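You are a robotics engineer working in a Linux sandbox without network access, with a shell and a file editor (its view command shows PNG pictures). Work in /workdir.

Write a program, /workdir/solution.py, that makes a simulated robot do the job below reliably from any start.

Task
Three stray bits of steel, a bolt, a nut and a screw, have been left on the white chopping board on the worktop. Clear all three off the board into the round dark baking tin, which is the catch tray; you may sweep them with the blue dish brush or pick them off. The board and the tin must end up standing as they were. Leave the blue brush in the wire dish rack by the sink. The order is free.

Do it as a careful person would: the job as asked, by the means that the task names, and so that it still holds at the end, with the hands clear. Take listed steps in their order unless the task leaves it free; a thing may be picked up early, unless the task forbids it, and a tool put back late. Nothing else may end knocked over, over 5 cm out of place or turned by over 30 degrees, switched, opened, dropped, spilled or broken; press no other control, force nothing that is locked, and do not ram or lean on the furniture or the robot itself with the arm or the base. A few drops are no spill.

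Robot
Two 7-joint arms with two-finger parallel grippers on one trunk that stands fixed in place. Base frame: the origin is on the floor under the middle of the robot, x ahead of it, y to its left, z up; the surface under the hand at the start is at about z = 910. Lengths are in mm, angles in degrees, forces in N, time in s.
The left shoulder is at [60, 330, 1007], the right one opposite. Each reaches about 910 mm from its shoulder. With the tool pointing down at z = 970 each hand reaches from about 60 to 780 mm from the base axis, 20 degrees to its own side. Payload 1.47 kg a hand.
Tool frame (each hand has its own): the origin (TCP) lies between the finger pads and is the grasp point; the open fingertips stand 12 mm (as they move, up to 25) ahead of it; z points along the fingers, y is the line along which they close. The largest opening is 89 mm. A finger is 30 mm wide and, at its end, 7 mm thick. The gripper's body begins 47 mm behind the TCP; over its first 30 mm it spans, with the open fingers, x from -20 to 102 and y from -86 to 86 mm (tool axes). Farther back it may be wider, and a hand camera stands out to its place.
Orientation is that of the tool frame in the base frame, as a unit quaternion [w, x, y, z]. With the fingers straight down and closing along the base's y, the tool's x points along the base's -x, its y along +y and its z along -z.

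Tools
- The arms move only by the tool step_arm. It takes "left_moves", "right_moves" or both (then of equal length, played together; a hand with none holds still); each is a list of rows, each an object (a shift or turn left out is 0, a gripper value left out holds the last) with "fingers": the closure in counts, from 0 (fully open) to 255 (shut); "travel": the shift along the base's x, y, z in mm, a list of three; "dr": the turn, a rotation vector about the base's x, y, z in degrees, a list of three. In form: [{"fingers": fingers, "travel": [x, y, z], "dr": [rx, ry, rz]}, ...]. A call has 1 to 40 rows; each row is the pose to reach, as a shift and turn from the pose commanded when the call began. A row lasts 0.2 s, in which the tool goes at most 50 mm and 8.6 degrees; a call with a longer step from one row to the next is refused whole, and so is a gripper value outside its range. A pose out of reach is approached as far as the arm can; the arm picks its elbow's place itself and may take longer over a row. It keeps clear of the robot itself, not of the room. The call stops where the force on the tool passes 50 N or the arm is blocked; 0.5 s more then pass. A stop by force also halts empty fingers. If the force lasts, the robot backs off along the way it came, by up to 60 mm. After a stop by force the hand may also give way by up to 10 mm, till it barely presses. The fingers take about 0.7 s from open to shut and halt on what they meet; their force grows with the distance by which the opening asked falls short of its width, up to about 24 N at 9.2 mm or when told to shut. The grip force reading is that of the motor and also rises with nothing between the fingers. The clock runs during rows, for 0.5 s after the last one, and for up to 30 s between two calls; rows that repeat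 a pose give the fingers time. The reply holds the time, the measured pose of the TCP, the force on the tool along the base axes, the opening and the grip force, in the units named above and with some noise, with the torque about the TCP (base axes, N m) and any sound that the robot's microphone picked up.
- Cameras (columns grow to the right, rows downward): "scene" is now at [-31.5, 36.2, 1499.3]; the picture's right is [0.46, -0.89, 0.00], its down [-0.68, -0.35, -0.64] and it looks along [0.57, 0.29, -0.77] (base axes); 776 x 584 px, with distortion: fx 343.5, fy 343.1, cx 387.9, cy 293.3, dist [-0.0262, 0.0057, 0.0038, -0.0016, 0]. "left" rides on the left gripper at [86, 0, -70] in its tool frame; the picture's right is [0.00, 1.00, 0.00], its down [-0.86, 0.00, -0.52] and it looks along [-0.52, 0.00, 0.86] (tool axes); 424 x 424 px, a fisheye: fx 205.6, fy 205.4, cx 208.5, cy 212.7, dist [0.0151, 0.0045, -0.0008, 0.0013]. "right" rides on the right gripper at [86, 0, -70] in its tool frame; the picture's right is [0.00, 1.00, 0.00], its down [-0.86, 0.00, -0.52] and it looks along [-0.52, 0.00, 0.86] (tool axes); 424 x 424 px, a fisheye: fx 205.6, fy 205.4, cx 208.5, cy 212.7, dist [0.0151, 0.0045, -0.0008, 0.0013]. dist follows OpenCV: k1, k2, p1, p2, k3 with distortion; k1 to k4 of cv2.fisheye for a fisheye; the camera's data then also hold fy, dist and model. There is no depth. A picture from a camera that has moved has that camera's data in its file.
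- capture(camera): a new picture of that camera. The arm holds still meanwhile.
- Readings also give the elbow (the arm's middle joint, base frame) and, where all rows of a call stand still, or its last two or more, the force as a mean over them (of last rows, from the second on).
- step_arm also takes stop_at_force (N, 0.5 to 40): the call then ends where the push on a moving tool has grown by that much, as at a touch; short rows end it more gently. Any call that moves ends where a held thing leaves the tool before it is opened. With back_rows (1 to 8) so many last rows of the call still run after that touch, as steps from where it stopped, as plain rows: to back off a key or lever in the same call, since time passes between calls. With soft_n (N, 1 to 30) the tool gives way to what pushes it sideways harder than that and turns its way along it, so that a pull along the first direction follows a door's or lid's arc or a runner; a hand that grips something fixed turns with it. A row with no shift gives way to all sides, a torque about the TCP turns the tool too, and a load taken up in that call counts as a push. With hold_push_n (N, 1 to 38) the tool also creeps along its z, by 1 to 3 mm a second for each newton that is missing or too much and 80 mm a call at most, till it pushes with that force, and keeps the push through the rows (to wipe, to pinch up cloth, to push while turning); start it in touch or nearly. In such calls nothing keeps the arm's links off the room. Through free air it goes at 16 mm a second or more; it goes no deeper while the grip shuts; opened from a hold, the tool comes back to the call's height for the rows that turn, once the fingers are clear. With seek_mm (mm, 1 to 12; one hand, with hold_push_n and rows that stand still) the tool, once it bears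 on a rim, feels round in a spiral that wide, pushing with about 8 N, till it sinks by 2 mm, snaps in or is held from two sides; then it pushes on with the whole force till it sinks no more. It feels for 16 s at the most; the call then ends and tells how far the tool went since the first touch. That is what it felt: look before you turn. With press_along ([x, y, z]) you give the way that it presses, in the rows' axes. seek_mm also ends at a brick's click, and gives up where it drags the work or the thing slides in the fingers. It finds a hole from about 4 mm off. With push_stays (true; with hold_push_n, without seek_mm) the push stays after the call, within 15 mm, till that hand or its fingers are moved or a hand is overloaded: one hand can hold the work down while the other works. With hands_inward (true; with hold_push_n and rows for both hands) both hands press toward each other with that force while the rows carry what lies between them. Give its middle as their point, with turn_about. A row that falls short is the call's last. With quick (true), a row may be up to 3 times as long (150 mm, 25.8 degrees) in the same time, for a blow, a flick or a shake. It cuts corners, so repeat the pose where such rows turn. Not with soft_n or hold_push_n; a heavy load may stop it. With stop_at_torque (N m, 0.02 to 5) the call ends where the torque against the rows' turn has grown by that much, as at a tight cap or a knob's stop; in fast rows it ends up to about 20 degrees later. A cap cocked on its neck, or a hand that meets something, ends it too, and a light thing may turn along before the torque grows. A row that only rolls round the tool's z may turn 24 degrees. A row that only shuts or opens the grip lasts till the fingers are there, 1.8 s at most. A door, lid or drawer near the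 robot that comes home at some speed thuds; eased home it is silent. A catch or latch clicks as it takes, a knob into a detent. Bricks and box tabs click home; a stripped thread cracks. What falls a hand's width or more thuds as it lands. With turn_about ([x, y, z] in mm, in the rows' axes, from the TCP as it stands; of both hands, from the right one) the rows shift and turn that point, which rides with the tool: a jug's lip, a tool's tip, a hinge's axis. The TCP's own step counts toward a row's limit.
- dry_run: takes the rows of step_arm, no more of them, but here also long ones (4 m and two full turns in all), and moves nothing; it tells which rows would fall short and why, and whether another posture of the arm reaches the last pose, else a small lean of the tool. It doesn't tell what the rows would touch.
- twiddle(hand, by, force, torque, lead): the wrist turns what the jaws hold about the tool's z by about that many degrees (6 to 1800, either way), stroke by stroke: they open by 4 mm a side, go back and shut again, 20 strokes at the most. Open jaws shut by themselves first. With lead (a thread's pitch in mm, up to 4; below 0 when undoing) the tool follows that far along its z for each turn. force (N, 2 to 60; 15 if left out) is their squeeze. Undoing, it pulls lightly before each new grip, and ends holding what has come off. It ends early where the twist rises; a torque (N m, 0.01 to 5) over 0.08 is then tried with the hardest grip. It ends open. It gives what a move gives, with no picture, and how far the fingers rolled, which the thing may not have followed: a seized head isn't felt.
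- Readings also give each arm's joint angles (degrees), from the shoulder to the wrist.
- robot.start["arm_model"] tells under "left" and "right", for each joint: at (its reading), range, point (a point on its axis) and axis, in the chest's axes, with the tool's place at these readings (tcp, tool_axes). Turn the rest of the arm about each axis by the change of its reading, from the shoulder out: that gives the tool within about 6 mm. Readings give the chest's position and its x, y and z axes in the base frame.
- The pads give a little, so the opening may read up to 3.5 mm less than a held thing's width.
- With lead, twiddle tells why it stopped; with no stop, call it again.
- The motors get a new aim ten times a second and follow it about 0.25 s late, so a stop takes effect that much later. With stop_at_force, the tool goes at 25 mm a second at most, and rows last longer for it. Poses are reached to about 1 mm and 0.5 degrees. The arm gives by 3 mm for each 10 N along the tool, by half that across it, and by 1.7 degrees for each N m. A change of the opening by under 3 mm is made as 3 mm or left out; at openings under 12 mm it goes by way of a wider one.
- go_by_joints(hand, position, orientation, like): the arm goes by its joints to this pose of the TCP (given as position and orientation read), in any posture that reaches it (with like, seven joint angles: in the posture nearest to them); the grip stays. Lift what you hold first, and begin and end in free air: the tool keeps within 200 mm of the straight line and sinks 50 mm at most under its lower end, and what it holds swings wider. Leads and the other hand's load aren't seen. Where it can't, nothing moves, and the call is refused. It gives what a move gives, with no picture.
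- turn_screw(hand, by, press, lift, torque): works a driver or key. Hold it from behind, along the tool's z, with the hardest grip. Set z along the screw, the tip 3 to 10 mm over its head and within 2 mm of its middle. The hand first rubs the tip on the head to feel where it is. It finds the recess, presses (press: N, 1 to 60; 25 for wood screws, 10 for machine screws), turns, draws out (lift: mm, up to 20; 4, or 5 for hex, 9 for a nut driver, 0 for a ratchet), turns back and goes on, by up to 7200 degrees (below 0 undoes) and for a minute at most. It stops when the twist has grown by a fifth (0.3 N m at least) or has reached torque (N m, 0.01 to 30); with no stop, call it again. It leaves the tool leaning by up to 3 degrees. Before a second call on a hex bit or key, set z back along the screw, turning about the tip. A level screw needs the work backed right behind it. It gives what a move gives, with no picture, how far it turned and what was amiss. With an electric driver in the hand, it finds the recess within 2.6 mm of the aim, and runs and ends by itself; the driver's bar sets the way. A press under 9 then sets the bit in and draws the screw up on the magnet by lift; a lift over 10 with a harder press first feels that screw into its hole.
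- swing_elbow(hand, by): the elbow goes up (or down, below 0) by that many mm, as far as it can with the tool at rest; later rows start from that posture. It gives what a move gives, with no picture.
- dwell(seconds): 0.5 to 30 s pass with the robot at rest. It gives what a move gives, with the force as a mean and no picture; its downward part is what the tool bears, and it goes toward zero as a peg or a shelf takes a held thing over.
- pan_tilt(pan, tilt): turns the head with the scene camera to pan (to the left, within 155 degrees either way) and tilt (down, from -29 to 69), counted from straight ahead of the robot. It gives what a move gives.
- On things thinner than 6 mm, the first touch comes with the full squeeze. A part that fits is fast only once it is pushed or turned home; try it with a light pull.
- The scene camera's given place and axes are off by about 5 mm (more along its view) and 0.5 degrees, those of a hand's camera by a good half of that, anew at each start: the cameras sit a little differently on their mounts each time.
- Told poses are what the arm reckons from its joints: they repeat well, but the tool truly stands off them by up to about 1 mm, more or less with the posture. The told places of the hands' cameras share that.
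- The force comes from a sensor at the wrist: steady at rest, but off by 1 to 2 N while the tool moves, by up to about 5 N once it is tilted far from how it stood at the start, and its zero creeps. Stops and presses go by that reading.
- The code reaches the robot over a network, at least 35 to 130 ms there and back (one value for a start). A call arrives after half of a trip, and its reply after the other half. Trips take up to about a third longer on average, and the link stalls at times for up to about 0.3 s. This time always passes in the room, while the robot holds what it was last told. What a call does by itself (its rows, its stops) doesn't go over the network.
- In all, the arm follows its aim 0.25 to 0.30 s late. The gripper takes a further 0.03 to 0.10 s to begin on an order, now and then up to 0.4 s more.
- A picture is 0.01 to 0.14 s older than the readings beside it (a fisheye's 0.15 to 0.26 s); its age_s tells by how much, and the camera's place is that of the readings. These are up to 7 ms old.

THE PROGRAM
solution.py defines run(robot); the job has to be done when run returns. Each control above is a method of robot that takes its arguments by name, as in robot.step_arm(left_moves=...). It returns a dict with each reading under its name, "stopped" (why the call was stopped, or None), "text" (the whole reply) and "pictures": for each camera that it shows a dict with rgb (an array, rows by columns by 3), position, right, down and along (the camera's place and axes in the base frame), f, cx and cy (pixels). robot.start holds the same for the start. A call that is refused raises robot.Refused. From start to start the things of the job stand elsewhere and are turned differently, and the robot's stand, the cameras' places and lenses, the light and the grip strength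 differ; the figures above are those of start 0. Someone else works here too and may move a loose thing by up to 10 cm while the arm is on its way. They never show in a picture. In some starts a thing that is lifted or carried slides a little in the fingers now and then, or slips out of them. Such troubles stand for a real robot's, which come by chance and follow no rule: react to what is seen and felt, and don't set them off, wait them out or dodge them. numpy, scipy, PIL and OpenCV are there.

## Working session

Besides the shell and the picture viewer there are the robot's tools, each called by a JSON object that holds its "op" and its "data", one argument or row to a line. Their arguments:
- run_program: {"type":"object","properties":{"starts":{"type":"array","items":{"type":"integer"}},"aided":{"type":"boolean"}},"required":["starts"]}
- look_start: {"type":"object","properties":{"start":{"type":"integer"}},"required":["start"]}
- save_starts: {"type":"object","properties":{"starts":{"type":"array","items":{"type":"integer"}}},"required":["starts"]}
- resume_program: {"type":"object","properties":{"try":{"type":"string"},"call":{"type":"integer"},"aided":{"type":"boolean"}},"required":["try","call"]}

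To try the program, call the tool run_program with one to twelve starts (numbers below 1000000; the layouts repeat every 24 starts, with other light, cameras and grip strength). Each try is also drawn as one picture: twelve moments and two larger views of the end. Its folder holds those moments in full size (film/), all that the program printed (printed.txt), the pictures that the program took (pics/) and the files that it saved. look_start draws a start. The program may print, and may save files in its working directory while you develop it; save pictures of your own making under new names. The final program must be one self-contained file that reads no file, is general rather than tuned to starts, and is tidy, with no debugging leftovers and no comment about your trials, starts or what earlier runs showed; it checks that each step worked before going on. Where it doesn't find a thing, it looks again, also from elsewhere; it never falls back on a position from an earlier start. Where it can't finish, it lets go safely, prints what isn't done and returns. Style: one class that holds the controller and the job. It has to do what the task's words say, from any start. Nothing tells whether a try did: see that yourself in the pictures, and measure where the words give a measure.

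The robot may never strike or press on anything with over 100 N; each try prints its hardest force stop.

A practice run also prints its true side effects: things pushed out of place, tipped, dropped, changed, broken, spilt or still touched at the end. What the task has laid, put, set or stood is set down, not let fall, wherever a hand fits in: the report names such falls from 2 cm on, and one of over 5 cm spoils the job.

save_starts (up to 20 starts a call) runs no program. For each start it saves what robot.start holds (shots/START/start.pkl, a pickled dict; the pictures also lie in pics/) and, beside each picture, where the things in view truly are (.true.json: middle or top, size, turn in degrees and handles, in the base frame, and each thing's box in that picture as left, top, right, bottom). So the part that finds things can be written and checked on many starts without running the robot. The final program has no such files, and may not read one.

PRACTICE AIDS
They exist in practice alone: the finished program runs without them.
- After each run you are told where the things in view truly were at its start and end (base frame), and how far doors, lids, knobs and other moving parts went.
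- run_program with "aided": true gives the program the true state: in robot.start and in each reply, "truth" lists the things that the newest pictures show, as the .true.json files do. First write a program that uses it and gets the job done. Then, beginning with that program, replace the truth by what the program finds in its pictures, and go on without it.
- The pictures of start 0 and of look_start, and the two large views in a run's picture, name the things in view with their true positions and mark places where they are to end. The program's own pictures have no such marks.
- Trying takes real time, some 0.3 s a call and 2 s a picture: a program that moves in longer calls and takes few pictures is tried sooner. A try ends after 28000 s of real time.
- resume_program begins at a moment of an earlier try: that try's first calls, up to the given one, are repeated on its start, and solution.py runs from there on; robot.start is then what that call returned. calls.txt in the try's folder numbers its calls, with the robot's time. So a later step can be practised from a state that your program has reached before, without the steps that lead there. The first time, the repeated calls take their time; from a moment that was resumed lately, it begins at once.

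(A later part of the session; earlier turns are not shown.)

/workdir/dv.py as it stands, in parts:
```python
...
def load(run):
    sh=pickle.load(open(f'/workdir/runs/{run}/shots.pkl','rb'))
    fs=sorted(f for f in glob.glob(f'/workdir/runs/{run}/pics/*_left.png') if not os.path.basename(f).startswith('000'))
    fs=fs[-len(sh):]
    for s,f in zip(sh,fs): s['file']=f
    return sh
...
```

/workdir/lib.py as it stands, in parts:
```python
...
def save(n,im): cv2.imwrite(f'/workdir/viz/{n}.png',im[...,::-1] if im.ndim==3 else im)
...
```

View /workdir/check204.png

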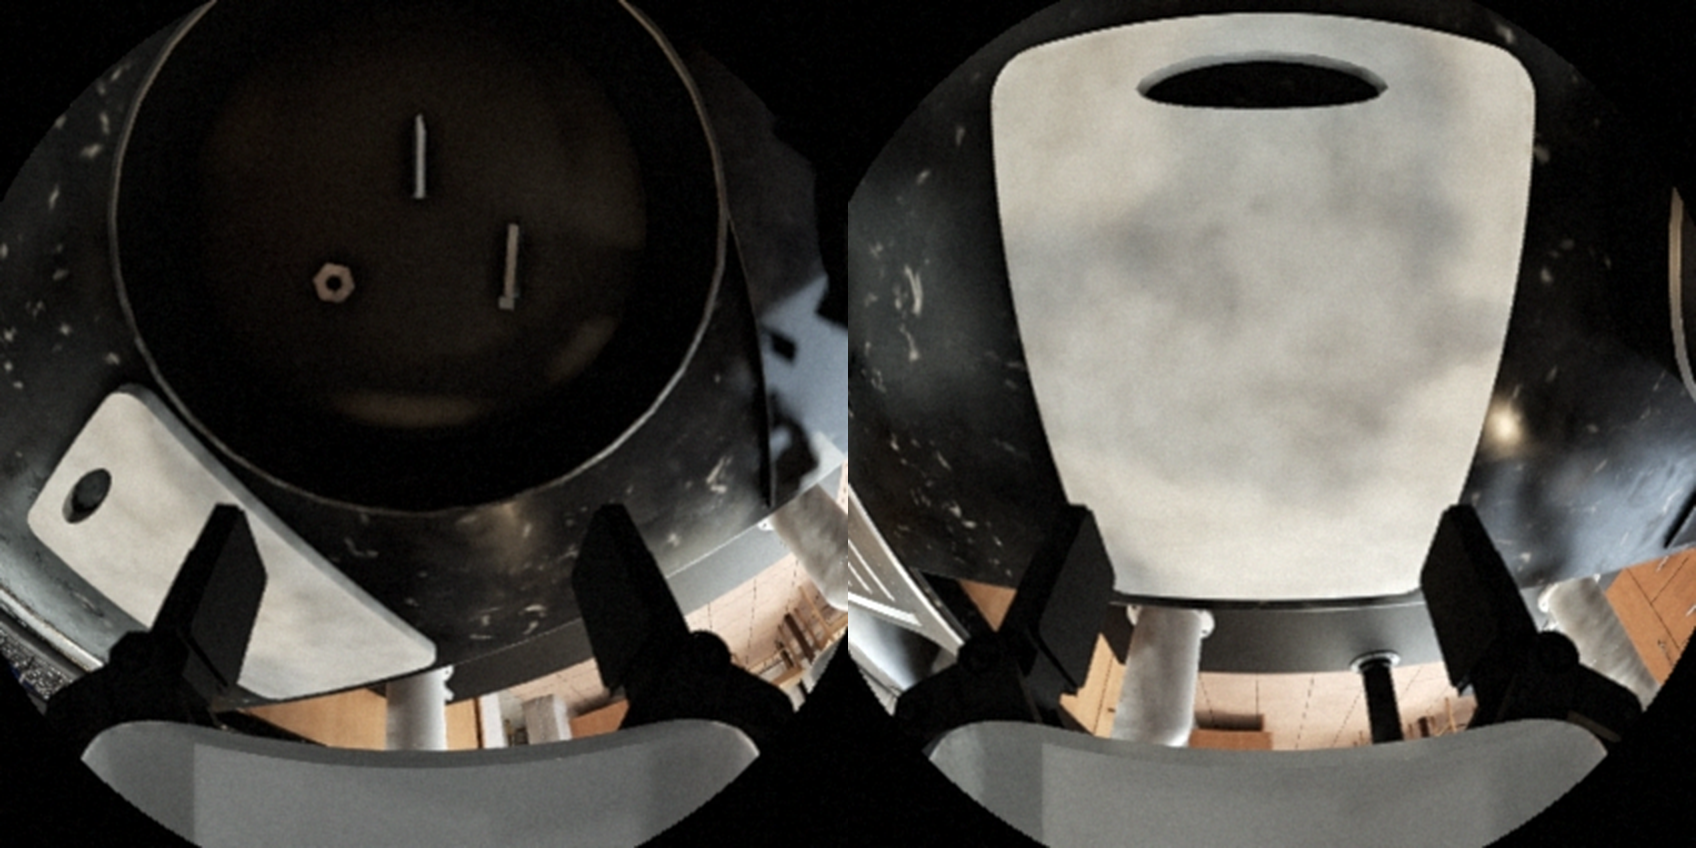

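{"op": "run_program", "data": {
  "starts": [212,213,214,215,216,217,218,219,220,221,222,223]
}}

```text
start 212: the program ran to its end; ended at 194 s after 130 calls; force stops 0; side effects: none; picture: runs/042_start212/film.png
truly, at the start (base frame, mm): bolt middle [528.0, 270.0, 926.0], turned -90.0 degrees; sandwich tin middle [505.0, -67.0, 933.0], turned 16.0 degrees; steel nut middle [448.0, 270.0, 924.0], turned -90.0 degrees; steel screw middle [488.0, 200.0, 925.0], turned -90.0 degrees; dish brush middle [488.0, 420.0, 930.0], turned 0.0 degrees; dish rack top [590.0, 680.0, 941.0], turned 0.0 degrees; chopping board middle [488.0, 240.0, 915.0], turned 0.0 degrees; dishwasher start button middle [404.0, 45.0, 794.0], slid to -0.0 (shut 0.0, open 3.0); dishwasher programme button middle [404.0, 101.0, 794.0], slid to -0.0 (shut 0.0, open 3.0)
truly, at the end (base frame, mm): bolt middle [466.0, -78.0, 919.0], turned -132.0 degrees; sandwich tin middle [505.0, -67.0, 933.0], turned 16.0 degrees; steel nut middle [506.0, -21.0, 917.0], turned -120.0 degrees; steel screw middle [523.0, -80.0, 918.0], turned -131.0 degrees; dish brush middle [592.0, 692.0, 961.0], turned 1.0 degrees; chopping board middle [488.0, 240.0, 915.0], turned 0.0 degrees; dishwasher power button middle [404.0, 356.0, 794.0], slid to -0.0 (shut 0.0, open 3.0); kitchen roll middle [738.0, 436.0, 1043.0], turned -90.0 degrees; gas hob front left knob middle [460.0, -490.0, 929.0], turned to 0.0 degrees (shut 0.0, open 160.0); gas hob back left knob middle [460.0, -556.0, 929.0], turned to 0.0 degrees (shut 0.0, open 160.0); front left burner cap middle [565.0, -320.0, 940.0], turned -90.0 degrees; kitchen roll holder middle [753.0, 425.0, 1084.0], turned -90.0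 degrees; front left pan support middle [565.0, -320.0, 938.0], turned -90.0 degrees; dishwasher programme button middle [404.0, 101.0, 794.0], slid to -0.0 (shut 0.0, open 3.0); gas hob back right knob middle [460.0, -622.0, 929.0], turned to 0.0 degrees (shut 0.0, open 160.0); oven function knob middle [395.0, -280.0, 792.0], turned to 0.0 degrees (shut 0.0, open 180.0)
truly, parts that move: dishwasher start button slides from 0 (shut) to 3 (open) mm: -0 at the start, -0 to -0 on the way, -0 at the end; dishwasher programme button slides from 0 (shut) to 3 (open) mm: -0 at the start, -0 to -0 on the way, -0 at the end; gas hob front left knob turns from 0 (shut) to 160 (open) degrees: 0 at the start, 0 to 0 on the way, 0 at the end; gas hob back left knob turns from 0 (shut) to 160 (open) degrees: 0 at the start, 0 to 0 on the way, 0 at the end; gas hob back right knob turns from 0 (shut) to 160 (open) degrees: 0 at the start, 0 to 0 on the way, 0 at the end; oven function knob turns from 0 (shut) to 180 (open) degrees: 0 at the start, 0 to 0 on the way, 0 at the end; tap lever turns from 0 (shut) to 60 (open) degrees: -0 at the start, -0 to -0 on the way, -0 at the end; tap spout turns from 0 (shut) to 100 (open) degrees: 0 at the start, 0 to 0 on the way, 0 at the end

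start 213: the program ran to its end; ended at 186 s after 119 calls; force stops 0; side effects: none; picture: runs/042_start213/film.png
truly, at the start (base frame, mm): bolt middle [626.0, 270.0, 926.0], turned -90.0 degrees; sandwich tin middle [594.0, -59.0, 933.0], turned -156.0 degrees; steel nut middle [546.0, 270.0, 924.0], turned -90.0 degrees; dish brush middle [580.0, 434.0, 930.0], turned 179.0 degrees; dish rack top [540.0, 680.0, 941.0], turned 0.0 degrees; dishwasher start button middle [354.0, 45.0, 794.0], slid to -0.0 (shut 0.0, open 3.0); dishwasher programme button middle [354.0, 101.0, 794.0], slid to -0.0 (shut 0.0, open 3.0); chopping board middle [586.0, 240.0, 915.0], turned 0.0 degrees
truly, at the end (base frame, mm): bolt middle [559.0, -71.0, 919.0], turned -126.0 degrees; sandwich tin middle [594.0, -59.0, 933.0], turned -156.0 degrees; steel nut middle [591.0, -20.0, 917.0], turned -118.0 degrees; steel screw middle [612.0, -74.0, 918.0], turned -126.0 degrees; dish brush middle [551.0, 686.0, 961.0], turned 180.0 degrees; gas hob front left knob middle [410.0, -490.0, 929.0], turned to 0.0 degrees (shut 0.0, open 160.0); chopping board middle [586.0, 240.0, 915.0], turned 0.0 degrees; front left burner cap middle [515.0, -320.0, 940.0], turned -90.0 degrees; front left pan support middle [515.0, -320.0, 938.0], turned -90.0 degrees; gas hob back left knob middle [410.0, -556.0, 929.0], turned to 0.0 degrees (shut 0.0, open 160.0); dishwasher power button middle [354.0, 356.0, 794.0], slid to -0.0 (shut 0.0, open 3.0); oven function knob middle [345.0, -280.0, 792.0], turned to 0.0 degrees (shut 0.0, open 180.0); oven temperature knob middle [345.0, -455.0, 792.0], turned to 0.0 degrees (shut 0.0, open 260.0); gas hob front right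 knob middle [410.0, -688.0, 929.0], turned to 0.0 degrees (shut 0.0, open 160.0); dishwasher programme button middle [354.0, 101.0, 794.0], slid to -0.0 (shut 0.0, open 3.0); front right burner cap middle [570.0, -610.0, 940.0], turned -90.0 degrees
truly, parts that move: dishwasher start button slides from 0 (shut) to 3 (open) mm: -0 at the start, -0 to -0 on the way, -0 at the end; dishwasher programme button slides from 0 (shut) to 3 (open) mm: -0 at the start, -0 to -0 on the way, -0 at the end; gas hob front left knob turns from 0 (shut) to 160 (open) degrees: 0 at the start, 0 to 0 on the way, 0 at the end; gas hob back left knob turns from 0 (shut) to 160 (open) degrees: 0 at the start, 0 to 0 on the way, 0 at the end; oven function knob turns from 0 (shut) to 180 (open) degrees: 0 at the start, 0 to 0 on the way, 0 at the end; gas hob back right knob turns from 0 (shut) to 160 (open) degrees: 0 at the start, 0 to 0 on the way, 0 at the end; oven temperature knob turns from 0 (shut) to 260 (open) degrees: 0 at the start, 0 to 0 on the way, 0 at the end; gas hob front right knob turns from 0 (shut) to 160 (open) degrees: 0 at the start, 0 to 0 on the way, 0 at the end

start 214: the program ran to its end; ended at 159 s after 107 calls; force stops 0; side effects: none; picture: runs/042_start214/film.png
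truly, at the start (base frame, mm): bolt middle [489.0, 270.0, 926.0], turned -90.0 degrees; sandwich tin middle [478.0, -41.0, 933.0], turned -73.0 degrees; steel nut middle [409.0, 270.0, 924.0], turned -90.0 degrees; steel screw middle [449.0, 200.0, 925.0], turned -90.0 degrees; dish brush middle [471.0, 459.0, 930.0], turned -2.0 degrees; dish rack top [540.0, 680.0, 941.0], turned 0.0 degrees; chopping board middle [449.0, 240.0, 915.0], turned 0.0 degrees; dishwasher start button middle [354.0, 45.0, 794.0], slid to -0.0 (shut 0.0, open 3.0); kitchen roll middle [699.0, 436.0, 1043.0], turned -90.0 degrees; dishwasher programme button middle [354.0, 101.0, 794.0], slid to -0.0 (shut 0.0, open 3.0); dishwasher power button middle [354.0, 356.0, 794.0], slid to -0.0 (shut 0.0, open 3.0); kitchen roll holder middle [714.0, 425.0, 1084.0], turned -90.0 degrees; dish rack middle [531.0, 744.0, 973.0], turned 0.0 degrees; front left burner cap middle [515.0, -320.0, 940.0], turned -90.0 degrees; front left pan support middle [515.0, -320.0, 938.0], turned -90.0 degrees
truly, at the end (base frame, mm): bolt middle [440.0, -47.0, 919.0], turned -131.0 degrees; sandwich tin middle [478.0, -41.0, 933.0], turned -73.0 degrees; steel nut middle [481.0, -3.0, 917.0], turned -121.0 degrees; steel screw middle [490.0, -55.0, 918.0], turned -132.0 degrees; dish brush middle [543.0, 693.0, 961.0], turned 0.0 degrees; chopping board middle [449.0, 240.0, 915.0], turned 0.0 degrees; gas hob front left knob middle [410.0, -490.0, 929.0], turned to 0.0 degrees (shut 0.0, open 160.0); front left burner cap middle [515.0, -320.0, 940.0], turned -90.0 degrees; front left pan support middle [515.0, -320.0, 938.0], turned -90.0 degrees; kitchen roll middle [699.0, 436.0, 1043.0], turned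 -90.0 degrees; gas hob back left knob middle [410.0, -556.0, 929.0], turned to 0.0 degrees (shut 0.0, open 160.0); dishwasher power button middle [354.0, 356.0, 794.0], slid to -0.0 (shut 0.0, open 3.0); oven function knob middle [345.0, -280.0, 792.0], turned to 0.0 degrees (shut 0.0, open 180.0); kitchen roll holder middle [714.0, 425.0, 1084.0], turned -90.0 degrees; oven temperature knob middle [345.0, -455.0, 792.0], turned to 0.0 degrees (shut 0.0, open 260.0); gas hob front right knob middle [410.0, -688.0, 929.0], turned to 0.0 degrees (shut 0.0, open 160.0)
truly, parts that move: dishwasher start button slides from 0 (shut) to 3 (open) mm: -0 at the start, -0 to -0 on the way, -0 at the end; dishwasher programme button slides from 0 (shut) to 3 (open) mm: -0 at the start, -0 to -0 on the way, -0 at the end; dishwasher power button slides from 0 (shut) to 3 (open) mm: -0 at the start, -0 to -0 on the way, -0 at the end; gas hob front left knob turns from 0 (shut) to 160 (open) degrees: 0 at the start, 0 to 0 on the way, 0 at the end; gas hob back left knob turns from 0 (shut) to 160 (open) degrees: 0 at the start, 0 to 0 on the way, 0 at the end; oven function knob turns from 0 (shut) to 180 (open) degrees: 0 at the start, 0 to 0 on the way, 0 at the end; gas hob back right knob turns from 0 (shut) to 160 (open) degrees: 0 at the start, 0 to 0 on the way, 0 at the end; oven temperature knob turns from 0 (shut) to 260 (open) degrees: 0 at the start, 0 to 0 on the way, 0 at the end

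start 215: the program ran to its end; ended at 170 s after 119 calls; force stops 0; side effects: none; picture: runs/042_start215/film.png
truly, at the start (base frame, mm): bolt middle [449.0, 270.0, 926.0], turned -90.0 degrees; sandwich tin middle [392.0, -50.0, 933.0], turned 179.0 degrees; steel nut middle [369.0, 270.0, 924.0], turned -90.0 degrees; steel screw middle [409.0, 200.0, 925.0], turned -90.0 degrees; dish brush middle [390.0, 415.0, 930.0], turned -167.0 degrees; dish rack top [490.0, 680.0, 941.0], turned 0.0 degrees; chopping board middle [409.0, 240.0, 915.0], turned 0.0 degrees; dishwasher start button middle [304.0, 45.0, 794.0], slid to -0.0 (shut 0.0, open 3.0); dishwasher programme button middle [304.0, 101.0, 794.0], slid to -0.0 (shut 0.0, open 3.0)
truly, at the end (base frame, mm): bolt middle [358.0, -60.0, 919.0], turned -139.0 degrees; sandwich tin middle [392.0, -50.0, 933.0], turned 179.0 degrees; steel nut middle [403.0, -63.0, 917.0], turned -136.0 degrees; steel screw middle [402.0, -13.0, 918.0], turned -139.0 degrees; dish brush middle [499.0, 687.0, 961.0], turned -180.0 degrees; chopping board middle [409.0, 240.0, 915.0], turned 0.0 degrees; kitchen roll middle [659.0, 436.0, 1043.0], turned -90.0 degrees; gas hob front left knob middle [360.0, -490.0, 929.0], turned to 0.0 degrees (shut 0.0, open 160.0); front left burner cap middle [465.0, -320.0, 940.0], turned -90.0 degrees; front left pan support middle [465.0, -320.0, 938.0], turned -90.0 degrees; gas hob back left knob middle [360.0, -556.0, 929.0], turned to 0.0 degrees (shut 0.0, open 160.0); kitchen roll holder middle [674.0, 425.0, 1084.0], turned -90.0 degrees; dishwasher power button middle [304.0, 356.0, 794.0], slid to -0.0 (shut 0.0, open 3.0); gas hob back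 right knob middle [360.0, -622.0, 929.0], turned to 0.0 degrees (shut 0.0, open 160.0); oven function knob middle [295.0, -280.0, 792.0], turned to 0.0 degrees (shut 0.0, open 180.0); oven temperature knob middle [295.0, -455.0, 792.0], turned to 0.0 degrees (shut 0.0, open 260.0)
truly, parts that move: dishwasher start button slides from 0 (shut) to 3 (open) mm: -0 at the start, -0 to -0 on the way, -0 at the end; dishwasher programme button slides from 0 (shut) to 3 (open) mm: -0 at the start, -0 to -0 on the way, -0 at the end; gas hob front left knob turns from 0 (shut) to 160 (open) degrees: 0 at the start, 0 to 0 on the way, 0 at the end; gas hob back left knob turns from 0 (shut) to 160 (open) degrees: 0 at the start, 0 to 0 on the way, 0 at the end; gas hob back right knob turns from 0 (shut) to 160 (open) degrees: 0 at the start, 0 to 0 on the way, 0 at the end; oven function knob turns from 0 (shut) to 180 (open) degrees: 0 at the start, 0 to 0 on the way, 0 at the end; oven temperature knob turns from 0 (shut) to 260 (open) degrees: 0 at the start, 0 to 0 on the way, 0 at the end; gas hob front right knob turns from 0 (shut) to 160 (open) degrees: 0 at the start, 0 to 0 on the way, 0 at the end

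start 216: the program ran to its end; ended at 164 s after 107 calls; force stops 0; side effects: none; picture: runs/042_start216/film.png
truly, at the start (base frame, mm): bolt middle [500.0, 239.0, 926.0], turned -90.0 degrees; sandwich tin middle [440.0, -21.0, 933.0], turned -90.0 degrees; steel nut middle [420.0, 239.0, 924.0], turned -90.0 degrees; steel screw middle [460.0, 169.0, 925.0], turned -90.0 degrees; dish brush middle [375.0, 447.0, 930.0], turned 32.0 degrees; dish rack top [490.0, 730.0, 941.0], turned 0.0 degrees; chopping board middle [460.0, 209.0, 915.0], turned 0.0 degrees; front left burner cap middle [465.0, -270.0, 940.0], turned -90.0 degrees; front left pan support middle [465.0, -270.0, 938.0], turned -90.0 degrees; kitchen roll middle [710.0, 405.0, 1043.0], turned -90.0 degrees; kitchen roll holder middle [725.0, 394.0, 1084.0], turned -90.0 degrees; oven function knob middle [295.0, -230.0, 792.0], turned to 0.0 degrees (shut 0.0, open 180.0); dish rack middle [481.0, 794.0, 973.0], turned 0.0 degrees
truly, at the end (base frame, mm): bolt middle [406.0, -33.0, 919.0], turned -132.0 degrees; sandwich tin middle [440.0, -21.0, 933.0], turned -90.0 degrees; steel nut middle [442.0, 15.0, 917.0], turned -113.0 degrees; steel screw middle [453.0, -37.0, 918.0], turned -133.0 degrees; dish brush middle [500.0, 738.0, 961.0], turned 1.0 degrees; gas hob front left knob middle [360.0, -440.0, 929.0], turned to 0.0 degrees (shut 0.0, open 160.0); chopping board middle [460.0, 209.0, 915.0], turned 0.0 degrees; gas hob back left knob middle [360.0, -506.0, 929.0], turned to 0.0 degrees (shut 0.0, open 160.0); front left burner cap middle [465.0, -270.0, 940.0], turned -90.0 degrees; front left pan support middle [465.0, -270.0, 938.0], turned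 -90.0 degrees; gas hob back right knob middle [360.0, -572.0, 929.0], turned to 0.0 degrees (shut 0.0, open 160.0); kitchen roll middle [710.0, 405.0, 1043.0], turned -90.0 degrees; oven temperature knob middle [295.0, -405.0, 792.0], turned to 0.0 degrees (shut 0.0, open 260.0); gas hob front right knob middle [360.0, -638.0, 929.0], turned to 0.0 degrees (shut 0.0, open 160.0); kitchen roll holder middle [725.0, 394.0, 1084.0], turned -90.0 degrees; oven function knob middle [295.0, -230.0, 792.0], turned to 0.0 degrees (shut 0.0, open 180.0)
truly, parts that move: oven function knob turns from 0 (shut) to 180 (open) degrees: 0 at the start, 0 to 0 on the way, 0 at the end; gas hob front left knob turns from 0 (shut) to 160 (open) degrees: 0 at the start, 0 to 0 on the way, 0 at the end; gas hob back left knob turns from 0 (shut) to 160 (open) degrees: 0 at the start, 0 to 0 on the way, 0 at the end; gas hob back right knob turns from 0 (shut) to 160 (open) degrees: 0 at the start, 0 to 0 on the way, 0 at the end; oven temperature knob turns from 0 (shut) to 260 (open) degrees: 0 at the start, 0 to 0 on the way, 0 at the end; gas hob front right knob turns from 0 (shut) to 160 (open) degrees: 0 at the start, 0 to 0 on the way, 0 at the end; tap lever turns from 0 (shut) to 60 (open) degrees: -0 at the start, -0 to -0 on the way, -0 at the end; third second corner socket switch turns from -7 (shut) to 7 (open) degrees: 7 at the start, 7 to 7 on the way, 7 at the end

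start 217: the program ran to its end; ended at 172 s after 113 calls; force stops 0; side effects: none; picture: runs/042_start217/film.png
truly, at the start (base frame, mm): bolt middle [600.0, 254.0, 926.0], turned -90.0 degrees; sandwich tin middle [475.0, -7.0, 933.0], turned 6.0 degrees; steel nut middle [520.0, 254.0, 924.0], turned -90.0 degrees; dish brush middle [545.0, 424.0, 930.0], turned -151.0 degrees; dish rack top [590.0, 730.0, 941.0], turned 0.0 degrees; chopping board middle [560.0, 224.0, 915.0], turned 0.0 degrees; dishwasher start button middle [404.0, 95.0, 794.0], slid to -0.0 (shut 0.0, open 3.0); dishwasher programme button middle [404.0, 151.0, 794.0], slid to -0.0 (shut 0.0, open 3.0)
truly, at the end (base frame, mm): bolt middle [438.0, -22.0, 919.0], turned -129.0 degrees; sandwich tin middle [475.0, -7.0, 933.0], turned 6.0 degrees; steel nut middle [478.0, 36.0, 917.0], turned -117.0 degrees; steel screw middle [495.0, -19.0, 918.0], turned -129.0 degrees; dish brush middle [598.0, 735.0, 961.0], turned 179.0 degrees; chopping board middle [560.0, 224.0, 915.0], turned 0.0 degrees; gas hob front left knob middle [460.0, -440.0, 929.0], turned to 0.0 degrees (shut 0.0, open 160.0); dishwasher power button middle [404.0, 406.0, 794.0], slid to -0.0 (shut 0.0, open 3.0); gas hob back left knob middle [460.0, -506.0, 929.0], turned to 0.0 degrees (shut 0.0, open 160.0); dishwasher programme button middle [404.0, 151.0, 794.0], slid to -0.0 (shut 0.0, open 3.0); gas hob back right knob middle [460.0, -572.0, 929.0], turned to 0.0 degrees (shut 0.0, open 160.0); front left burner cap middle [565.0, -270.0, 940.0], turned -90.0 degrees; front left pan support middle [565.0, -270.0, 938.0], turned -90.0 degrees; kitchen roll middle [810.0,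 420.0, 1043.0], turned -90.0 degrees; dishwasher start button middle [404.0, 95.0, 794.0], slid to -0.0 (shut 0.0, open 3.0); oven temperature knob middle [395.0, -405.0, 792.0], turned to 0.0 degrees (shut 0.0, open 260.0)
truly, parts that move: dishwasher start button slides from 0 (shut) to 3 (open) mm: -0 at the start, -0 to -0 on the way, -0 at the end; dishwasher programme button slides from 0 (shut) to 3 (open) mm: -0 at the start, -0 to -0 on the way, -0 at the end; gas hob front left knob turns from 0 (shut) to 160 (open) degrees: 0 at the start, 0 to 0 on the way, 0 at the end; gas hob back left knob turns from 0 (shut) to 160 (open) degrees: 0 at the start, 0 to 0 on the way, 0 at the end; gas hob back right knob turns from 0 (shut) to 160 (open) degrees: 0 at the start, 0 to 0 on the way, 0 at the end; oven temperature knob turns from 0 (shut) to 260 (open) degrees: 0 at the start, 0 to 0 on the way, 0 at the end; gas hob front right knob turns from 0 (shut) to 160 (open) degrees: 0 at the start, 0 to 0 on the way, 0 at the end; oven function knob turns from 0 (shut) to 180 (open) degrees: 0 at the start, 0 to 0 on the way, 0 at the end

start 218: the program ran to its end; ended at 165 s after 107 calls; force stops 0; side effects: none; picture: runs/042_start218/film.png
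truly, at the start (base frame, mm): bolt middle [527.0, 270.0, 926.0], turned -90.0 degrees; sandwich tin middle [666.0, -39.0, 933.0], turned 168.0 degrees; steel nut middle [447.0, 270.0, 924.0], turned -90.0 degrees; steel screw middle [487.0, 200.0, 925.0], turned -90.0 degrees; dish brush middle [487.0, 420.0, 930.0], turned 0.0 degrees; dish rack top [590.0, 680.0, 941.0], turned 0.0 degrees; chopping board middle [487.0, 240.0, 915.0], turned 0.0 degrees; dishwasher start button middle [404.0, 45.0, 794.0], slid to -0.0 (shut 0.0, open 3.0); dishwasher programme button middle [404.0, 101.0, 794.0], slid to -0.0 (shut 0.0, open 3.0); dishwasher power button middle [404.0, 356.0, 794.0], slid to -0.0 (shut 0.0, open 3.0); front left burner cap middle [565.0, -320.0, 940.0], turned -90.0 degrees; front left pan support middle [565.0, -320.0, 938.0], turned -90.0 degrees
truly, at the end (base frame, mm): bolt middle [628.0, -52.0, 919.0], turned -121.0 degrees; sandwich tin middle [666.0, -39.0, 933.0], turned 168.0 degrees; steel nut middle [661.0, 2.0, 917.0], turned -98.0 degrees; dish brush middle [595.0, 692.0, 961.0], turned 0.0 degrees; chopping board middle [487.0, 240.0, 915.0], turned 0.0 degrees; gas hob front left knob middle [460.0, -490.0, 929.0], turned to 0.0 degrees (shut 0.0, open 160.0); dishwasher power button middle [404.0, 356.0, 794.0], slid to -0.0 (shut 0.0, open 3.0); kitchen roll middle [737.0, 436.0, 1043.0], turned -90.0 degrees; gas hob back left knob middle [460.0, -556.0, 929.0], turned to 0.0 degrees (shut 0.0, open 160.0); front left burner cap middle [565.0, -320.0, 940.0], turned -90.0 degrees; front left pan support middle [565.0, -320.0, 938.0], turned -90.0 degrees; kitchen roll holder middle [752.0, 425.0, 1084.0], turned -90.0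 degrees; oven function knob middle [395.0, -280.0, 792.0], turned to 0.0 degrees (shut 0.0, open 180.0); gas hob back right knob middle [460.0, -622.0, 929.0], turned to 0.0 degrees (shut 0.0, open 160.0); oven temperature knob middle [395.0, -455.0, 792.0], turned to 0.0 degrees (shut 0.0, open 260.0); dishwasher programme button middle [404.0, 101.0, 794.0], slid to -0.0 (shut 0.0, open 3.0)
truly, parts that move: dishwasher start button slides from 0 (shut) to 3 (open) mm: -0 at the start, -0 to -0 on the way, -0 at the end; dishwasher programme button slides from 0 (shut) to 3 (open) mm: -0 at the start, -0 to -0 on the way, -0 at the end; dishwasher power button slides from 0 (shut) to 3 (open) mm: -0 at the start, -0 to -0 on the way, -0 at the end; gas hob front left knob turns from 0 (shut) to 160 (open) degrees: 0 at the start, 0 to 0 on the way, 0 at the end; gas hob back left knob turns from 0 (shut) to 160 (open) degrees: 0 at the start, 0 to 0 on the way, 0 at the end; oven function knob turns from 0 (shut) to 180 (open) degrees: 0 at the start, 0 to 0 on the way, 0 at the end; gas hob back right knob turns from 0 (shut) to 160 (open) degrees: 0 at the start, 0 to 0 on the way, 0 at the end; oven temperature knob turns from 0 (shut) to 260 (open) degrees: 0 at the start, 0 to 0 on the way, 0 at the end

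start 219: the program ran to its end; ended at 244 s after 160 calls; force stops 0; side effects: none; picture: runs/042_start219/film.png
truly, at the start (base frame, mm): bolt middle [657.0, 270.0, 926.0], turned -90.0 degrees; sandwich tin middle [534.0, -29.0, 933.0], turned 156.0 degrees; steel nut middle [577.0, 270.0, 924.0], turned -90.0 degrees; dish brush middle [656.0, 442.0, 930.0], turned 0.0 degrees; dish rack top [590.0, 680.0, 941.0], turned 0.0 degrees; dishwasher start button middle [404.0, 45.0, 794.0], slid to -0.0 (shut 0.0, open 3.0); dishwasher programme button middle [404.0, 101.0, 794.0], slid to -0.0 (shut 0.0, open 3.0); chopping board middle [617.0, 240.0, 915.0], turned 0.0 degrees
truly, at the end (base frame, mm): bolt middle [539.0, 6.0, 919.0], turned -128.0 degrees; sandwich tin middle [534.0, -29.0, 933.0], turned 156.0 degrees; steel nut middle [496.0, -42.0, 917.0], turned -120.0 degrees; steel screw middle [557.0, -47.0, 918.0], turned -127.0 degrees; dish brush middle [589.0, 693.0, 961.0], turned 0.0 degrees; gas hob front left knob middle [460.0, -490.0, 929.0], turned to 0.0 degrees (shut 0.0, open 160.0); chopping board middle [617.0, 240.0, 915.0], turned 0.0 degrees; gas hob back left knob middle [460.0, -556.0, 929.0], turned to 0.0 degrees (shut 0.0, open 160.0); front left burner cap middle [565.0, -320.0, 940.0], turned -90.0 degrees; dishwasher power button middle [404.0, 356.0, 794.0], slid to -0.0 (shut 0.0, open 3.0); front left pan support middle [565.0, -320.0, 938.0], turned -90.0 degrees; oven function knob middle [395.0, -280.0, 792.0], turned to 0.0 degrees (shut 0.0, open 180.0); oven temperature knob middle [395.0, -455.0, 792.0], turned to 0.0 degrees (shut 0.0, open 260.0); gas hob back right knob middle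 [460.0, -622.0, 929.0], turned to 0.0 degrees (shut 0.0, open 160.0); dishwasher programme button middle [404.0, 101.0, 794.0], slid to -0.0 (shut 0.0, open 3.0)
truly, parts that move: dishwasher start button slides from 0 (shut) to 3 (open) mm: -0 at the start, -0 to -0 on the way, -0 at the end; dishwasher programme button slides from 0 (shut) to 3 (open) mm: -0 at the start, -0 to -0 on the way, -0 at the end; gas hob front left knob turns from 0 (shut) to 160 (open) degrees: 0 at the start, 0 to 0 on the way, 0 at the end; gas hob back left knob turns from 0 (shut) to 160 (open) degrees: 0 at the start, 0 to 0 on the way, 0 at the end; oven function knob turns from 0 (shut) to 180 (open) degrees: 0 at the start, 0 to 0 on the way, 0 at the end; oven temperature knob turns from 0 (shut) to 260 (open) degrees: 0 at the start, 0 to 0 on the way, 0 at the end; gas hob back right knob turns from 0 (shut) to 160 (open) degrees: 0 at the start, 0 to 0 on the way, 0 at the end; gas hob front right knob turns from 0 (shut) to 160 (open) degrees: 0 at the start, 0 to 0 on the way, 0 at the end

start 220: the program ran to its end; ended at 168 s after 107 calls; force stops 0; side effects: none; picture: runs/042_start220/film.png
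truly, at the start (base frame, mm): bolt middle [485.0, 270.0, 926.0], turned -90.0 degrees; sandwich tin middle [546.0, -39.0, 933.0], turned 65.0 degrees; steel nut middle [405.0, 270.0, 924.0], turned -90.0 degrees; dish brush middle [474.0, 446.0, 930.0], turned 161.0 degrees; dish rack top [540.0, 680.0, 941.0], turned 0.0 degrees; chopping board middle [445.0, 240.0, 915.0], turned 0.0 degrees; dishwasher start button middle [354.0, 45.0, 794.0], slid to -0.0 (shut 0.0, open 3.0); dishwasher programme button middle [354.0, 101.0, 794.0], slid to -0.0 (shut 0.0, open 3.0); front left burner cap middle [515.0, -320.0, 940.0], turned -90.0 degrees
truly, at the end (base frame, mm): bolt middle [563.0, -79.0, 919.0], turned -128.0 degrees; sandwich tin middle [546.0, -39.0, 933.0], turned 65.0 degrees; steel nut middle [546.0, 4.0, 917.0], turned -115.0 degrees; steel screw middle [564.0, -49.0, 918.0], turned -127.0 degrees; dish brush middle [543.0, 688.0, 961.0], turned -180.0 degrees; chopping board middle [445.0, 240.0, 915.0], turned 0.0 degrees; gas hob front left knob middle [410.0, -490.0, 929.0], turned to 0.0 degrees (shut 0.0, open 160.0); front left burner cap middle [515.0, -320.0, 940.0], turned -90.0 degrees; kitchen roll middle [695.0, 436.0, 1043.0], turned -90.0 degrees; front left pan support middle [515.0, -320.0, 938.0], turned -90.0 degrees; gas hob back left knob middle [410.0, -556.0, 929.0], turned to 0.0 degrees (shut 0.0, open 160.0); oven function knob middle [345.0, -280.0, 792.0], turned to 0.0 degrees (shut 0.0, open 180.0); kitchen roll holder middle [710.0, 425.0, 1084.0], turned -90.0 degrees; gas hob back right knob middle [410.0, -622.0, 929.0], turned to 0.0 degrees (shut 0.0, open 160.0); oven temperature knob middle [345.0, -455.0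, 792.0], turned to 0.0 degrees (shut 0.0, open 260.0); gas hob front right knob middle [410.0, -688.0, 929.0], turned to 0.0 degrees (shut 0.0, open 160.0)
truly, parts that move: dishwasher start button slides from 0 (shut) to 3 (open) mm: -0 at the start, -0 to -0 on the way, -0 at the end; dishwasher programme button slides from 0 (shut) to 3 (open) mm: -0 at the start, -0 to -0 on the way, -0 at the end; gas hob front left knob turns from 0 (shut) to 160 (open) degrees: 0 at the start, 0 to 0 on the way, 0 at the end; gas hob back left knob turns from 0 (shut) to 160 (open) degrees: 0 at the start, 0 to 0 on the way, 0 at the end; oven function knob turns from 0 (shut) to 180 (open) degrees: 0 at the start, 0 to 0 on the way, 0 at the end; gas hob back right knob turns from 0 (shut) to 160 (open) degrees: 0 at the start, 0 to 0 on the way, 0 at the end; oven temperature knob turns from 0 (shut) to 260 (open) degrees: 0 at the start, 0 to 0 on the way, 0 at the end; gas hob front right knob turns from 0 (shut) to 160 (open) degrees: 0 at the start, 0 to 0 on the way, 0 at the end

start 221: the program ran to its end; ended at 163 s after 113 calls; force stops 0; side effects: none; picture: runs/042_start221/film.png
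truly, at the start (base frame, mm): bolt middle [478.0, 270.0, 926.0], turned -90.0 degrees; sandwich tin middle [518.0, -1.0, 933.0], turned -170.0 degrees; steel nut middle [398.0, 270.0, 924.0], turned -90.0 degrees; steel screw middle [438.0, 200.0, 925.0], turned -90.0 degrees; dish brush middle [438.0, 420.0, 930.0], turned 0.0 degrees; dish rack top [540.0, 680.0, 941.0], turned 0.0 degrees; chopping board middle [438.0, 240.0, 915.0], turned 0.0 degrees; dishwasher start button middle [354.0, 45.0, 794.0], slid to -0.0 (shut 0.0, open 3.0); dishwasher programme button middle [354.0, 101.0, 794.0], slid to -0.0 (shut 0.0, open 3.0); dishwasher power button middle [354.0, 356.0, 794.0], slid to -0.0 (shut 0.0, open 3.0); kitchen roll middle [688.0, 436.0, 1043.0], turned -90.0 degrees; dish rack middle [530.0, 744.0, 973.0], turned 0.0 degrees
truly, at the end (base frame, mm): bolt middle [480.0, -9.0, 919.0], turned -125.0 degrees; sandwich tin middle [518.0, -1.0, 933.0], turned -170.0 degrees; steel nut middle [532.0, -9.0, 917.0], turned -108.0 degrees; steel screw middle [520.0, 36.0, 918.0], turned -126.0 degrees; dish brush middle [542.0, 692.0, 961.0], turned 0.0 degrees; chopping board middle [438.0, 240.0, 915.0], turned 0.0 degrees; gas hob front left knob middle [410.0, -490.0, 929.0], turned to 0.0 degrees (shut 0.0, open 160.0); kitchen roll middle [688.0, 436.0, 1043.0], turned -90.0 degrees; front left burner cap middle [515.0, -320.0, 940.0], turned -90.0 degrees; front left pan support middle [515.0, -320.0, 938.0], turned -90.0 degrees; gas hob back left knob middle [410.0, -556.0, 929.0], turned to 0.0 degrees (shut 0.0, open 160.0); dishwasher power button middle [354.0, 356.0, 794.0], slid to -0.0 (shut 0.0, open 3.0); kitchen roll holder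 middle [703.0, 425.0, 1084.0], turned -90.0 degrees; oven function knob middle [345.0, -280.0, 792.0], turned to 0.0 degrees (shut 0.0, open 180.0); oven temperature knob middle [345.0, -455.0, 792.0], turned to 0.0 degrees (shut 0.0, open 260.0); dishwasher programme button middle [354.0, 101.0, 794.0], slid to -0.0 (shut 0.0, open 3.0)
truly, parts that move: dishwasher start button slides from 0 (shut) to 3 (open) mm: -0 at the start, -0 to -0 on the way, -0 at the end; dishwasher programme button slides from 0 (shut) to 3 (open) mm: -0 at the start, -0 to -0 on the way, -0 at the end; dishwasher power button slides from 0 (shut) to 3 (open) mm: -0 at the start, -0 to -0 on the way, -0 at the end; gas hob front left knob turns from 0 (shut) to 160 (open) degrees: 0 at the start, 0 to 0 on the way, 0 at the end; gas hob back left knob turns from 0 (shut) to 160 (open) degrees: 0 at the start, 0 to 0 on the way, 0 at the end; gas hob back right knob turns from 0 (shut) to 160 (open) degrees: 0 at the start, 0 to 0 on the way, 0 at the end; oven function knob turns from 0 (shut) to 180 (open) degrees: 0 at the start, 0 to 0 on the way, 0 at the end; oven temperature knob turns from 0 (shut) to 260 (open) degrees: 0 at the start, 0 to 0 on the way, 0 at the end

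start 222: the program ran to its end; ended at 161 s after 107 calls; force stops 0; side effects: none; picture: runs/042_start222/film.png
truly, at the start (base frame, mm): bolt middle [493.0, 270.0, 926.0], turned -90.0 degrees; sandwich tin middle [596.0, 3.0, 933.0], turned -14.0 degrees; steel nut middle [413.0, 270.0, 924.0], turned -90.0 degrees; steel screw middle [453.0, 200.0, 925.0], turned -90.0 degrees; dish brush middle [430.0, 450.0, 930.0], turned -157.0 degrees; dish rack top [540.0, 680.0, 941.0], turned 0.0 degrees; chopping board middle [453.0, 240.0, 915.0], turned 0.0 degrees; kitchen roll middle [703.0, 436.0, 1043.0], turned -90.0 degrees; dishwasher power button middle [354.0, 356.0, 794.0], slid to -0.0 (shut 0.0, open 3.0); dishwasher start button middle [354.0, 45.0, 794.0], slid to -0.0 (shut 0.0, open 3.0); kitchen roll holder middle [718.0, 425.0, 1084.0], turned -90.0 degrees; dishwasher programme button middle [354.0, 101.0, 794.0], slid to -0.0 (shut 0.0, open 3.0); dish rack middle [531.0, 744.0, 973.0], turned 0.0 degrees
truly, at the end (base frame, mm): bolt middle [567.0, -18.0, 919.0], turned -122.0 degrees; sandwich tin middle [596.0, 3.0, 933.0], turned -14.0 degrees; steel nut middle [614.0, -8.0, 917.0], turned -110.0 degrees; steel screw middle [599.0, 37.0, 918.0], turned -121.0 degrees; dish brush middle [545.0, 690.0, 961.0], turned -180.0 degrees; chopping board middle [453.0, 240.0, 915.0], turned 0.0 degrees; kitchen roll middle [703.0, 436.0, 1043.0], turned -90.0 degrees; gas hob front left knob middle [410.0, -490.0, 929.0], turned to 0.0 degrees (shut 0.0, open 160.0); dishwasher power button middle [354.0, 356.0, 794.0], slid to -0.0 (shut 0.0, open 3.0); front left burner cap middle [515.0, -320.0, 940.0],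 turned -90.0 degrees; kitchen roll holder middle [718.0, 425.0, 1084.0], turned -90.0 degrees; front left pan support middle [515.0, -320.0, 938.0], turned -90.0 degrees; gas hob back left knob middle [410.0, -556.0, 929.0], turned to 0.0 degrees (shut 0.0, open 160.0); gas hob back right knob middle [410.0, -622.0, 929.0], turned to 0.0 degrees (shut 0.0, open 160.0); dishwasher programme button middle [354.0, 101.0, 794.0], slid to -0.0 (shut 0.0, open 3.0); oven function knob middle [345.0, -280.0, 792.0], turned to 0.0 degrees (shut 0.0, open 180.0)
truly, parts that move: dishwasher power button slides from 0 (shut) to 3 (open) mm: -0 at the start, -0 to -0 on the way, -0 at the end; dishwasher start button slides from 0 (shut) to 3 (open) mm: -0 at the start, -0 to -0 on the way, -0 at the end; dishwasher programme button slides from 0 (shut) to 3 (open) mm: -0 at the start, -0 to -0 on the way, -0 at the end; gas hob front left knob turns from 0 (shut) to 160 (open) degrees: 0 at the start, 0 to 0 on the way, 0 at the end; gas hob back left knob turns from 0 (shut) to 160 (open) degrees: 0 at the start, 0 to 0 on the way, 0 at the end; gas hob back right knob turns from 0 (shut) to 160 (open) degrees: 0 at the start, 0 to 0 on the way, 0 at the end; oven function knob turns from 0 (shut) to 180 (open) degrees: 0 at the start, 0 to 0 on the way, 0 at the end; tap lever turns from 0 (shut) to 60 (open) degrees: -0 at the start, -0 to -0 on the way, -0 at the end

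start 223: the program ran to its end; ended at 159 s after 107 calls; force stops 0; side effects: none; picture: runs/042_start223/film.png
truly, at the start (base frame, mm): bolt middle [600.0, 260.0, 926.0], turned -90.0 degrees; sandwich tin middle [514.0, 0.0, 933.0], turned -178.0 degrees; steel nut middle [520.0, 260.0, 924.0], turned -90.0 degrees; steel screw middle [560.0, 190.0, 925.0], turned -90.0 degrees; dish brush middle [497.0, 463.0, 930.0], turned 53.0 degrees; dish rack top [590.0, 730.0, 941.0], turned 0.0 degrees; dishwasher start button middle [404.0, 95.0, 794.0], slid to -0.0 (shut 0.0, open 3.0); chopping board middle [560.0, 230.0, 915.0], turned 0.0 degrees; dishwasher programme button middle [404.0, 151.0, 794.0], slid to -0.0 (shut 0.0, open 3.0)
truly, at the end (base frame, mm): bolt middle [474.0, -15.0, 919.0], turned -126.0 degrees; sandwich tin middle [514.0, 0.0, 933.0], turned -178.0 degrees; steel nut middle [515.0, 39.0, 917.0], turned -116.0 degrees; steel screw middle [532.0, -13.0, 918.0], turned -126.0 degrees; dish brush middle [591.0, 741.0, 961.0], turned 1.0 degrees; chopping board middle [560.0, 230.0, 915.0], turned 0.0 degrees; gas hob front left knob middle [460.0, -440.0, 929.0], turned to 0.0 degrees (shut 0.0, open 160.0); gas hob back left knob middle [460.0, -506.0, 929.0], turned to 0.0 degrees (shut 0.0, open 160.0); gas hob back right knob middle [460.0, -572.0, 929.0], turned to 0.0 degrees (shut 0.0, open 160.0); front left burner cap middle [565.0, -270.0, 940.0], turned -90.0 degrees; front left pan support middle [565.0, -270.0, 938.0], turned -90.0 degrees; dishwasher programme button middle [404.0, 151.0, 794.0], slid to -0.0 (shut 0.0, open 3.0); kitchen roll middle [810.0, 426.0, 1043.0], turned -90.0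 degrees; oven temperature knob middle [395.0, -405.0, 792.0], turned to 0.0 degrees (shut 0.0, open 260.0); dishwasher start button middle [404.0, 95.0, 794.0], slid to -0.0 (shut 0.0, open 3.0); gas hob front right knob middle [460.0, -638.0, 929.0], turned to 0.0 degrees (shut 0.0, open 160.0)
truly, parts that move: dishwasher start button slides from 0 (shut) to 3 (open) mm: -0 at the start, -0 to -0 on the way, -0 at the end; dishwasher programme button slides from 0 (shut) to 3 (open) mm: -0 at the start, -0 to -0 on the way, -0 at the end; gas hob front left knob turns from 0 (shut) to 160 (open) degrees: 0 at the start, 0 to 0 on the way, 0 at the end; gas hob back left knob turns from 0 (shut) to 160 (open) degrees: 0 at the start, 0 to 0 on the way, 0 at the end; gas hob back right knob turns from 0 (shut) to 160 (open) degrees: 0 at the start, 0 to 0 on the way, 0 at the end; oven temperature knob turns from 0 (shut) to 260 (open) degrees: 0 at the start, 0 to 0 on the way, 0 at the end; gas hob front right knob turns from 0 (shut) to 160 (open) degrees: 0 at the start, 0 to 0 on the way, 0 at the end; oven function knob turns from 0 (shut) to 180 (open) degrees: 0 at the start, 0 to 0 on the way, 0 at the end
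```

```bash
cd /workdir && for d in runs/042_*; do echo -n "$(basename $d):[$(cat $d/printed.txt)] "; done; echo; python - <<'E'
import glob, json, os
from PIL import Image, ImageDraw
runs=sorted(glob.glob('runs/041_*')+glob.glob('runs/042_*'))
o=Image.new('RGB',(6*320,4*260))
for i,r in enumerate(runs):
    ps=sorted(p for p in glob.glob(r+'/pics/*_left.png'))
    im=Image.open(ps[-3]).convert('RGB').crop((52,0,372,260)).point(lambda v:int(255*(v/255)**0.7))
    ImageDraw.Draw(im).text((4,4),r[-3:],fill=(255,255,0))
    o.paste(im,(320*(i%6),260*(i//6)))
    print(r[-3:],len(ps),' '.join('%d,%d,%d'%tuple(round(v/10) for v in json.load(open(p[:-3]+'json'))['position']) for p in ps[1:]) if r[-3:] in ('203','207','209','211','212','213','215','219','214') else '')
o.save('tins24.png')
E
```

```text
042_start212:[] 042_start213:[] 042_start214:[] 042_start215:[] 042_start216:[] 042_start217:[] 042_start218:[] 042_start219:[] 042_start220:[] 042_start221:[] 042_start222:[] 042_start223:[] 
200 35 
201 35 
202 33 
203 35 46,69,122 46,79,122 41,56,122 41,42,122 63,43,107 66,44,101 66,44,107 64,50,107 64,50,118 46,69,123 46,79,123 41,42,122 42,28,122 44,13,123 59,29,107 48,29,108 64,33,107 59,-1,106 56,4,108 59,29,108 49,29,107 57,32,107 59,29,108 48,29,107 60,25,107 62,5,107 56,4,108 59,29,108 48,29,107 52,37,107 64,0,107 56,4,108 59,29,108 48,29,108
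204 34 
205 34 
206 33 
207 39 46,69,122 46,79,122 41,56,122 41,42,122 71,50,107 63,47,107 67,48,101 67,48,107 64,50,107 64,50,118 46,69,123 46,79,123 41,41,122 42,28,122 44,13,123 66,29,108 56,29,108 71,33,107 52,-4,107 50,1,108 66,29,108 55,29,107 64,32,107 56,1,107 50,1,108 66,29,108 55,29,108 68,24,106 66,29,108 55,29,108 67,24,106 66,29,108 55,29,107 66,18,107 57,-4,107 50,2,108 66,29,108 55,29,108
208 32 
209 38 45,69,123 46,79,122 41,56,122 41,42,122 57,43,107 60,43,101 46,69,122 46,79,122 41,56,122 41,42,122 56,43,107 59,43,101 59,43,107 59,45,107 58,45,118 46,69,122 46,79,123 41,42,122 41,27,122 44,13,123 58,17,108 47,17,108 63,21,107 51,-13,106 51,-7,107 58,17,108 48,17,108 55,17,107 56,-8,107 51,-7,108 58,17,108 48,17,107 60,13,107 57,-13,106 51,-7,108 58,17,108 48,17,108
210 33 
211 40 46,69,123 45,79,122 40,56,122 41,42,122 57,42,107 59,42,101 59,42,107 64,45,106 45,69,122 45,79,122 41,56,122 40,42,122 60,39,107 63,38,101 63,38,107 64,45,107 64,45,117 46,69,123 45,79,123 41,42,122 41,27,122 44,13,123 56,24,108 45,24,108 61,28,107 55,-5,107 53,1,108 55,24,108 45,24,107 53,25,107 59,1,106 53,1,108 55,24,108 45,24,108 57,20,107 60,-4,106 53,1,108 55,24,108 45,24,108
212 38 46,69,122 45,79,122 41,56,122 41,42,122 57,42,107 60,42,101 46,69,123 46,79,122 41,56,122 41,42,122 55,43,107 58,44,101 58,44,107 63,45,107 63,45,118 46,69,123 46,79,122 41,42,122 41,28,122 44,13,123 56,24,107 45,24,107 61,28,107 53,-13,107 52,-8,108 56,24,108 45,24,107 54,26,107 57,-8,106 52,-8,108 56,24,108 45,24,108 57,21,107 59,-13,107 52,-7,108 56,24,107 45,24,108
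213 35 46,69,122 45,79,122 41,56,122 41,42,122 67,43,107 63,43,101 63,43,107 53,45,107 53,45,118 46,69,123 46,79,122 41,42,122 41,27,122 44,13,123 66,24,108 55,24,107 71,27,106 63,-12,106 61,-8,108 66,24,108 55,24,108 67,20,107 65,24,108 55,24,107 64,26,107 66,-7,107 61,-7,108 65,24,108 55,24,107 75,18,106 67,-12,107 61,-8,108 66,24,107 55,24,108
214 32 45,69,123 45,79,122 40,56,122 41,42,122 55,46,107 58,45,101 58,45,107 59,45,107 59,45,118 45,69,123 45,79,122 41,42,122 41,28,122 44,13,122 52,24,107 42,24,108 58,27,107 50,-10,106 49,-6,107 52,24,108 42,24,108 50,25,107 54,-6,106 49,-6,108 52,24,108 42,24,107 54,20,106 55,-11,107 49,-6,107 52,24,108 42,24,108
215 35 45,69,123 46,79,122 41,56,122 41,42,122 48,43,107 44,43,101 44,43,107 48,45,107 48,45,118 46,69,122 46,79,122 41,42,122 42,28,122 44,13,123 48,24,108 38,24,107 53,27,107 41,-12,106 41,-6,108 48,24,108 37,24,108 49,20,107 46,-8,107 40,-6,108 48,24,108 37,24,108 45,25,106 48,24,108 37,24,108 50,31,107 46,-13,107 40,-6,108 48,24,108 37,24,107
216 32 
217 35 
218 32 
219 46 46,69,122 45,79,122 41,55,122 40,41,122 73,44,107 75,44,103 75,44,109 45,69,122 46,79,123 40,56,122 41,42,122 64,39,107 68,38,101 68,38,107 64,45,107 64,45,118 45,69,123 46,79,122 41,42,122 42,27,122 44,13,123 69,24,108 58,24,108 75,28,106 69,24,108 59,24,108 70,20,107 55,-4,108 69,24,107 59,24,108 67,26,107 57,-10,107 55,-4,108 69,24,108 59,24,108 78,16,107 61,-5,106 55,-5,108 69,24,108 58,24,107 67,12,107 62,-10,106 55,-4,108 69,24,108 59,24,108
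220 32 
221 35 
222 32 
223 32 
```

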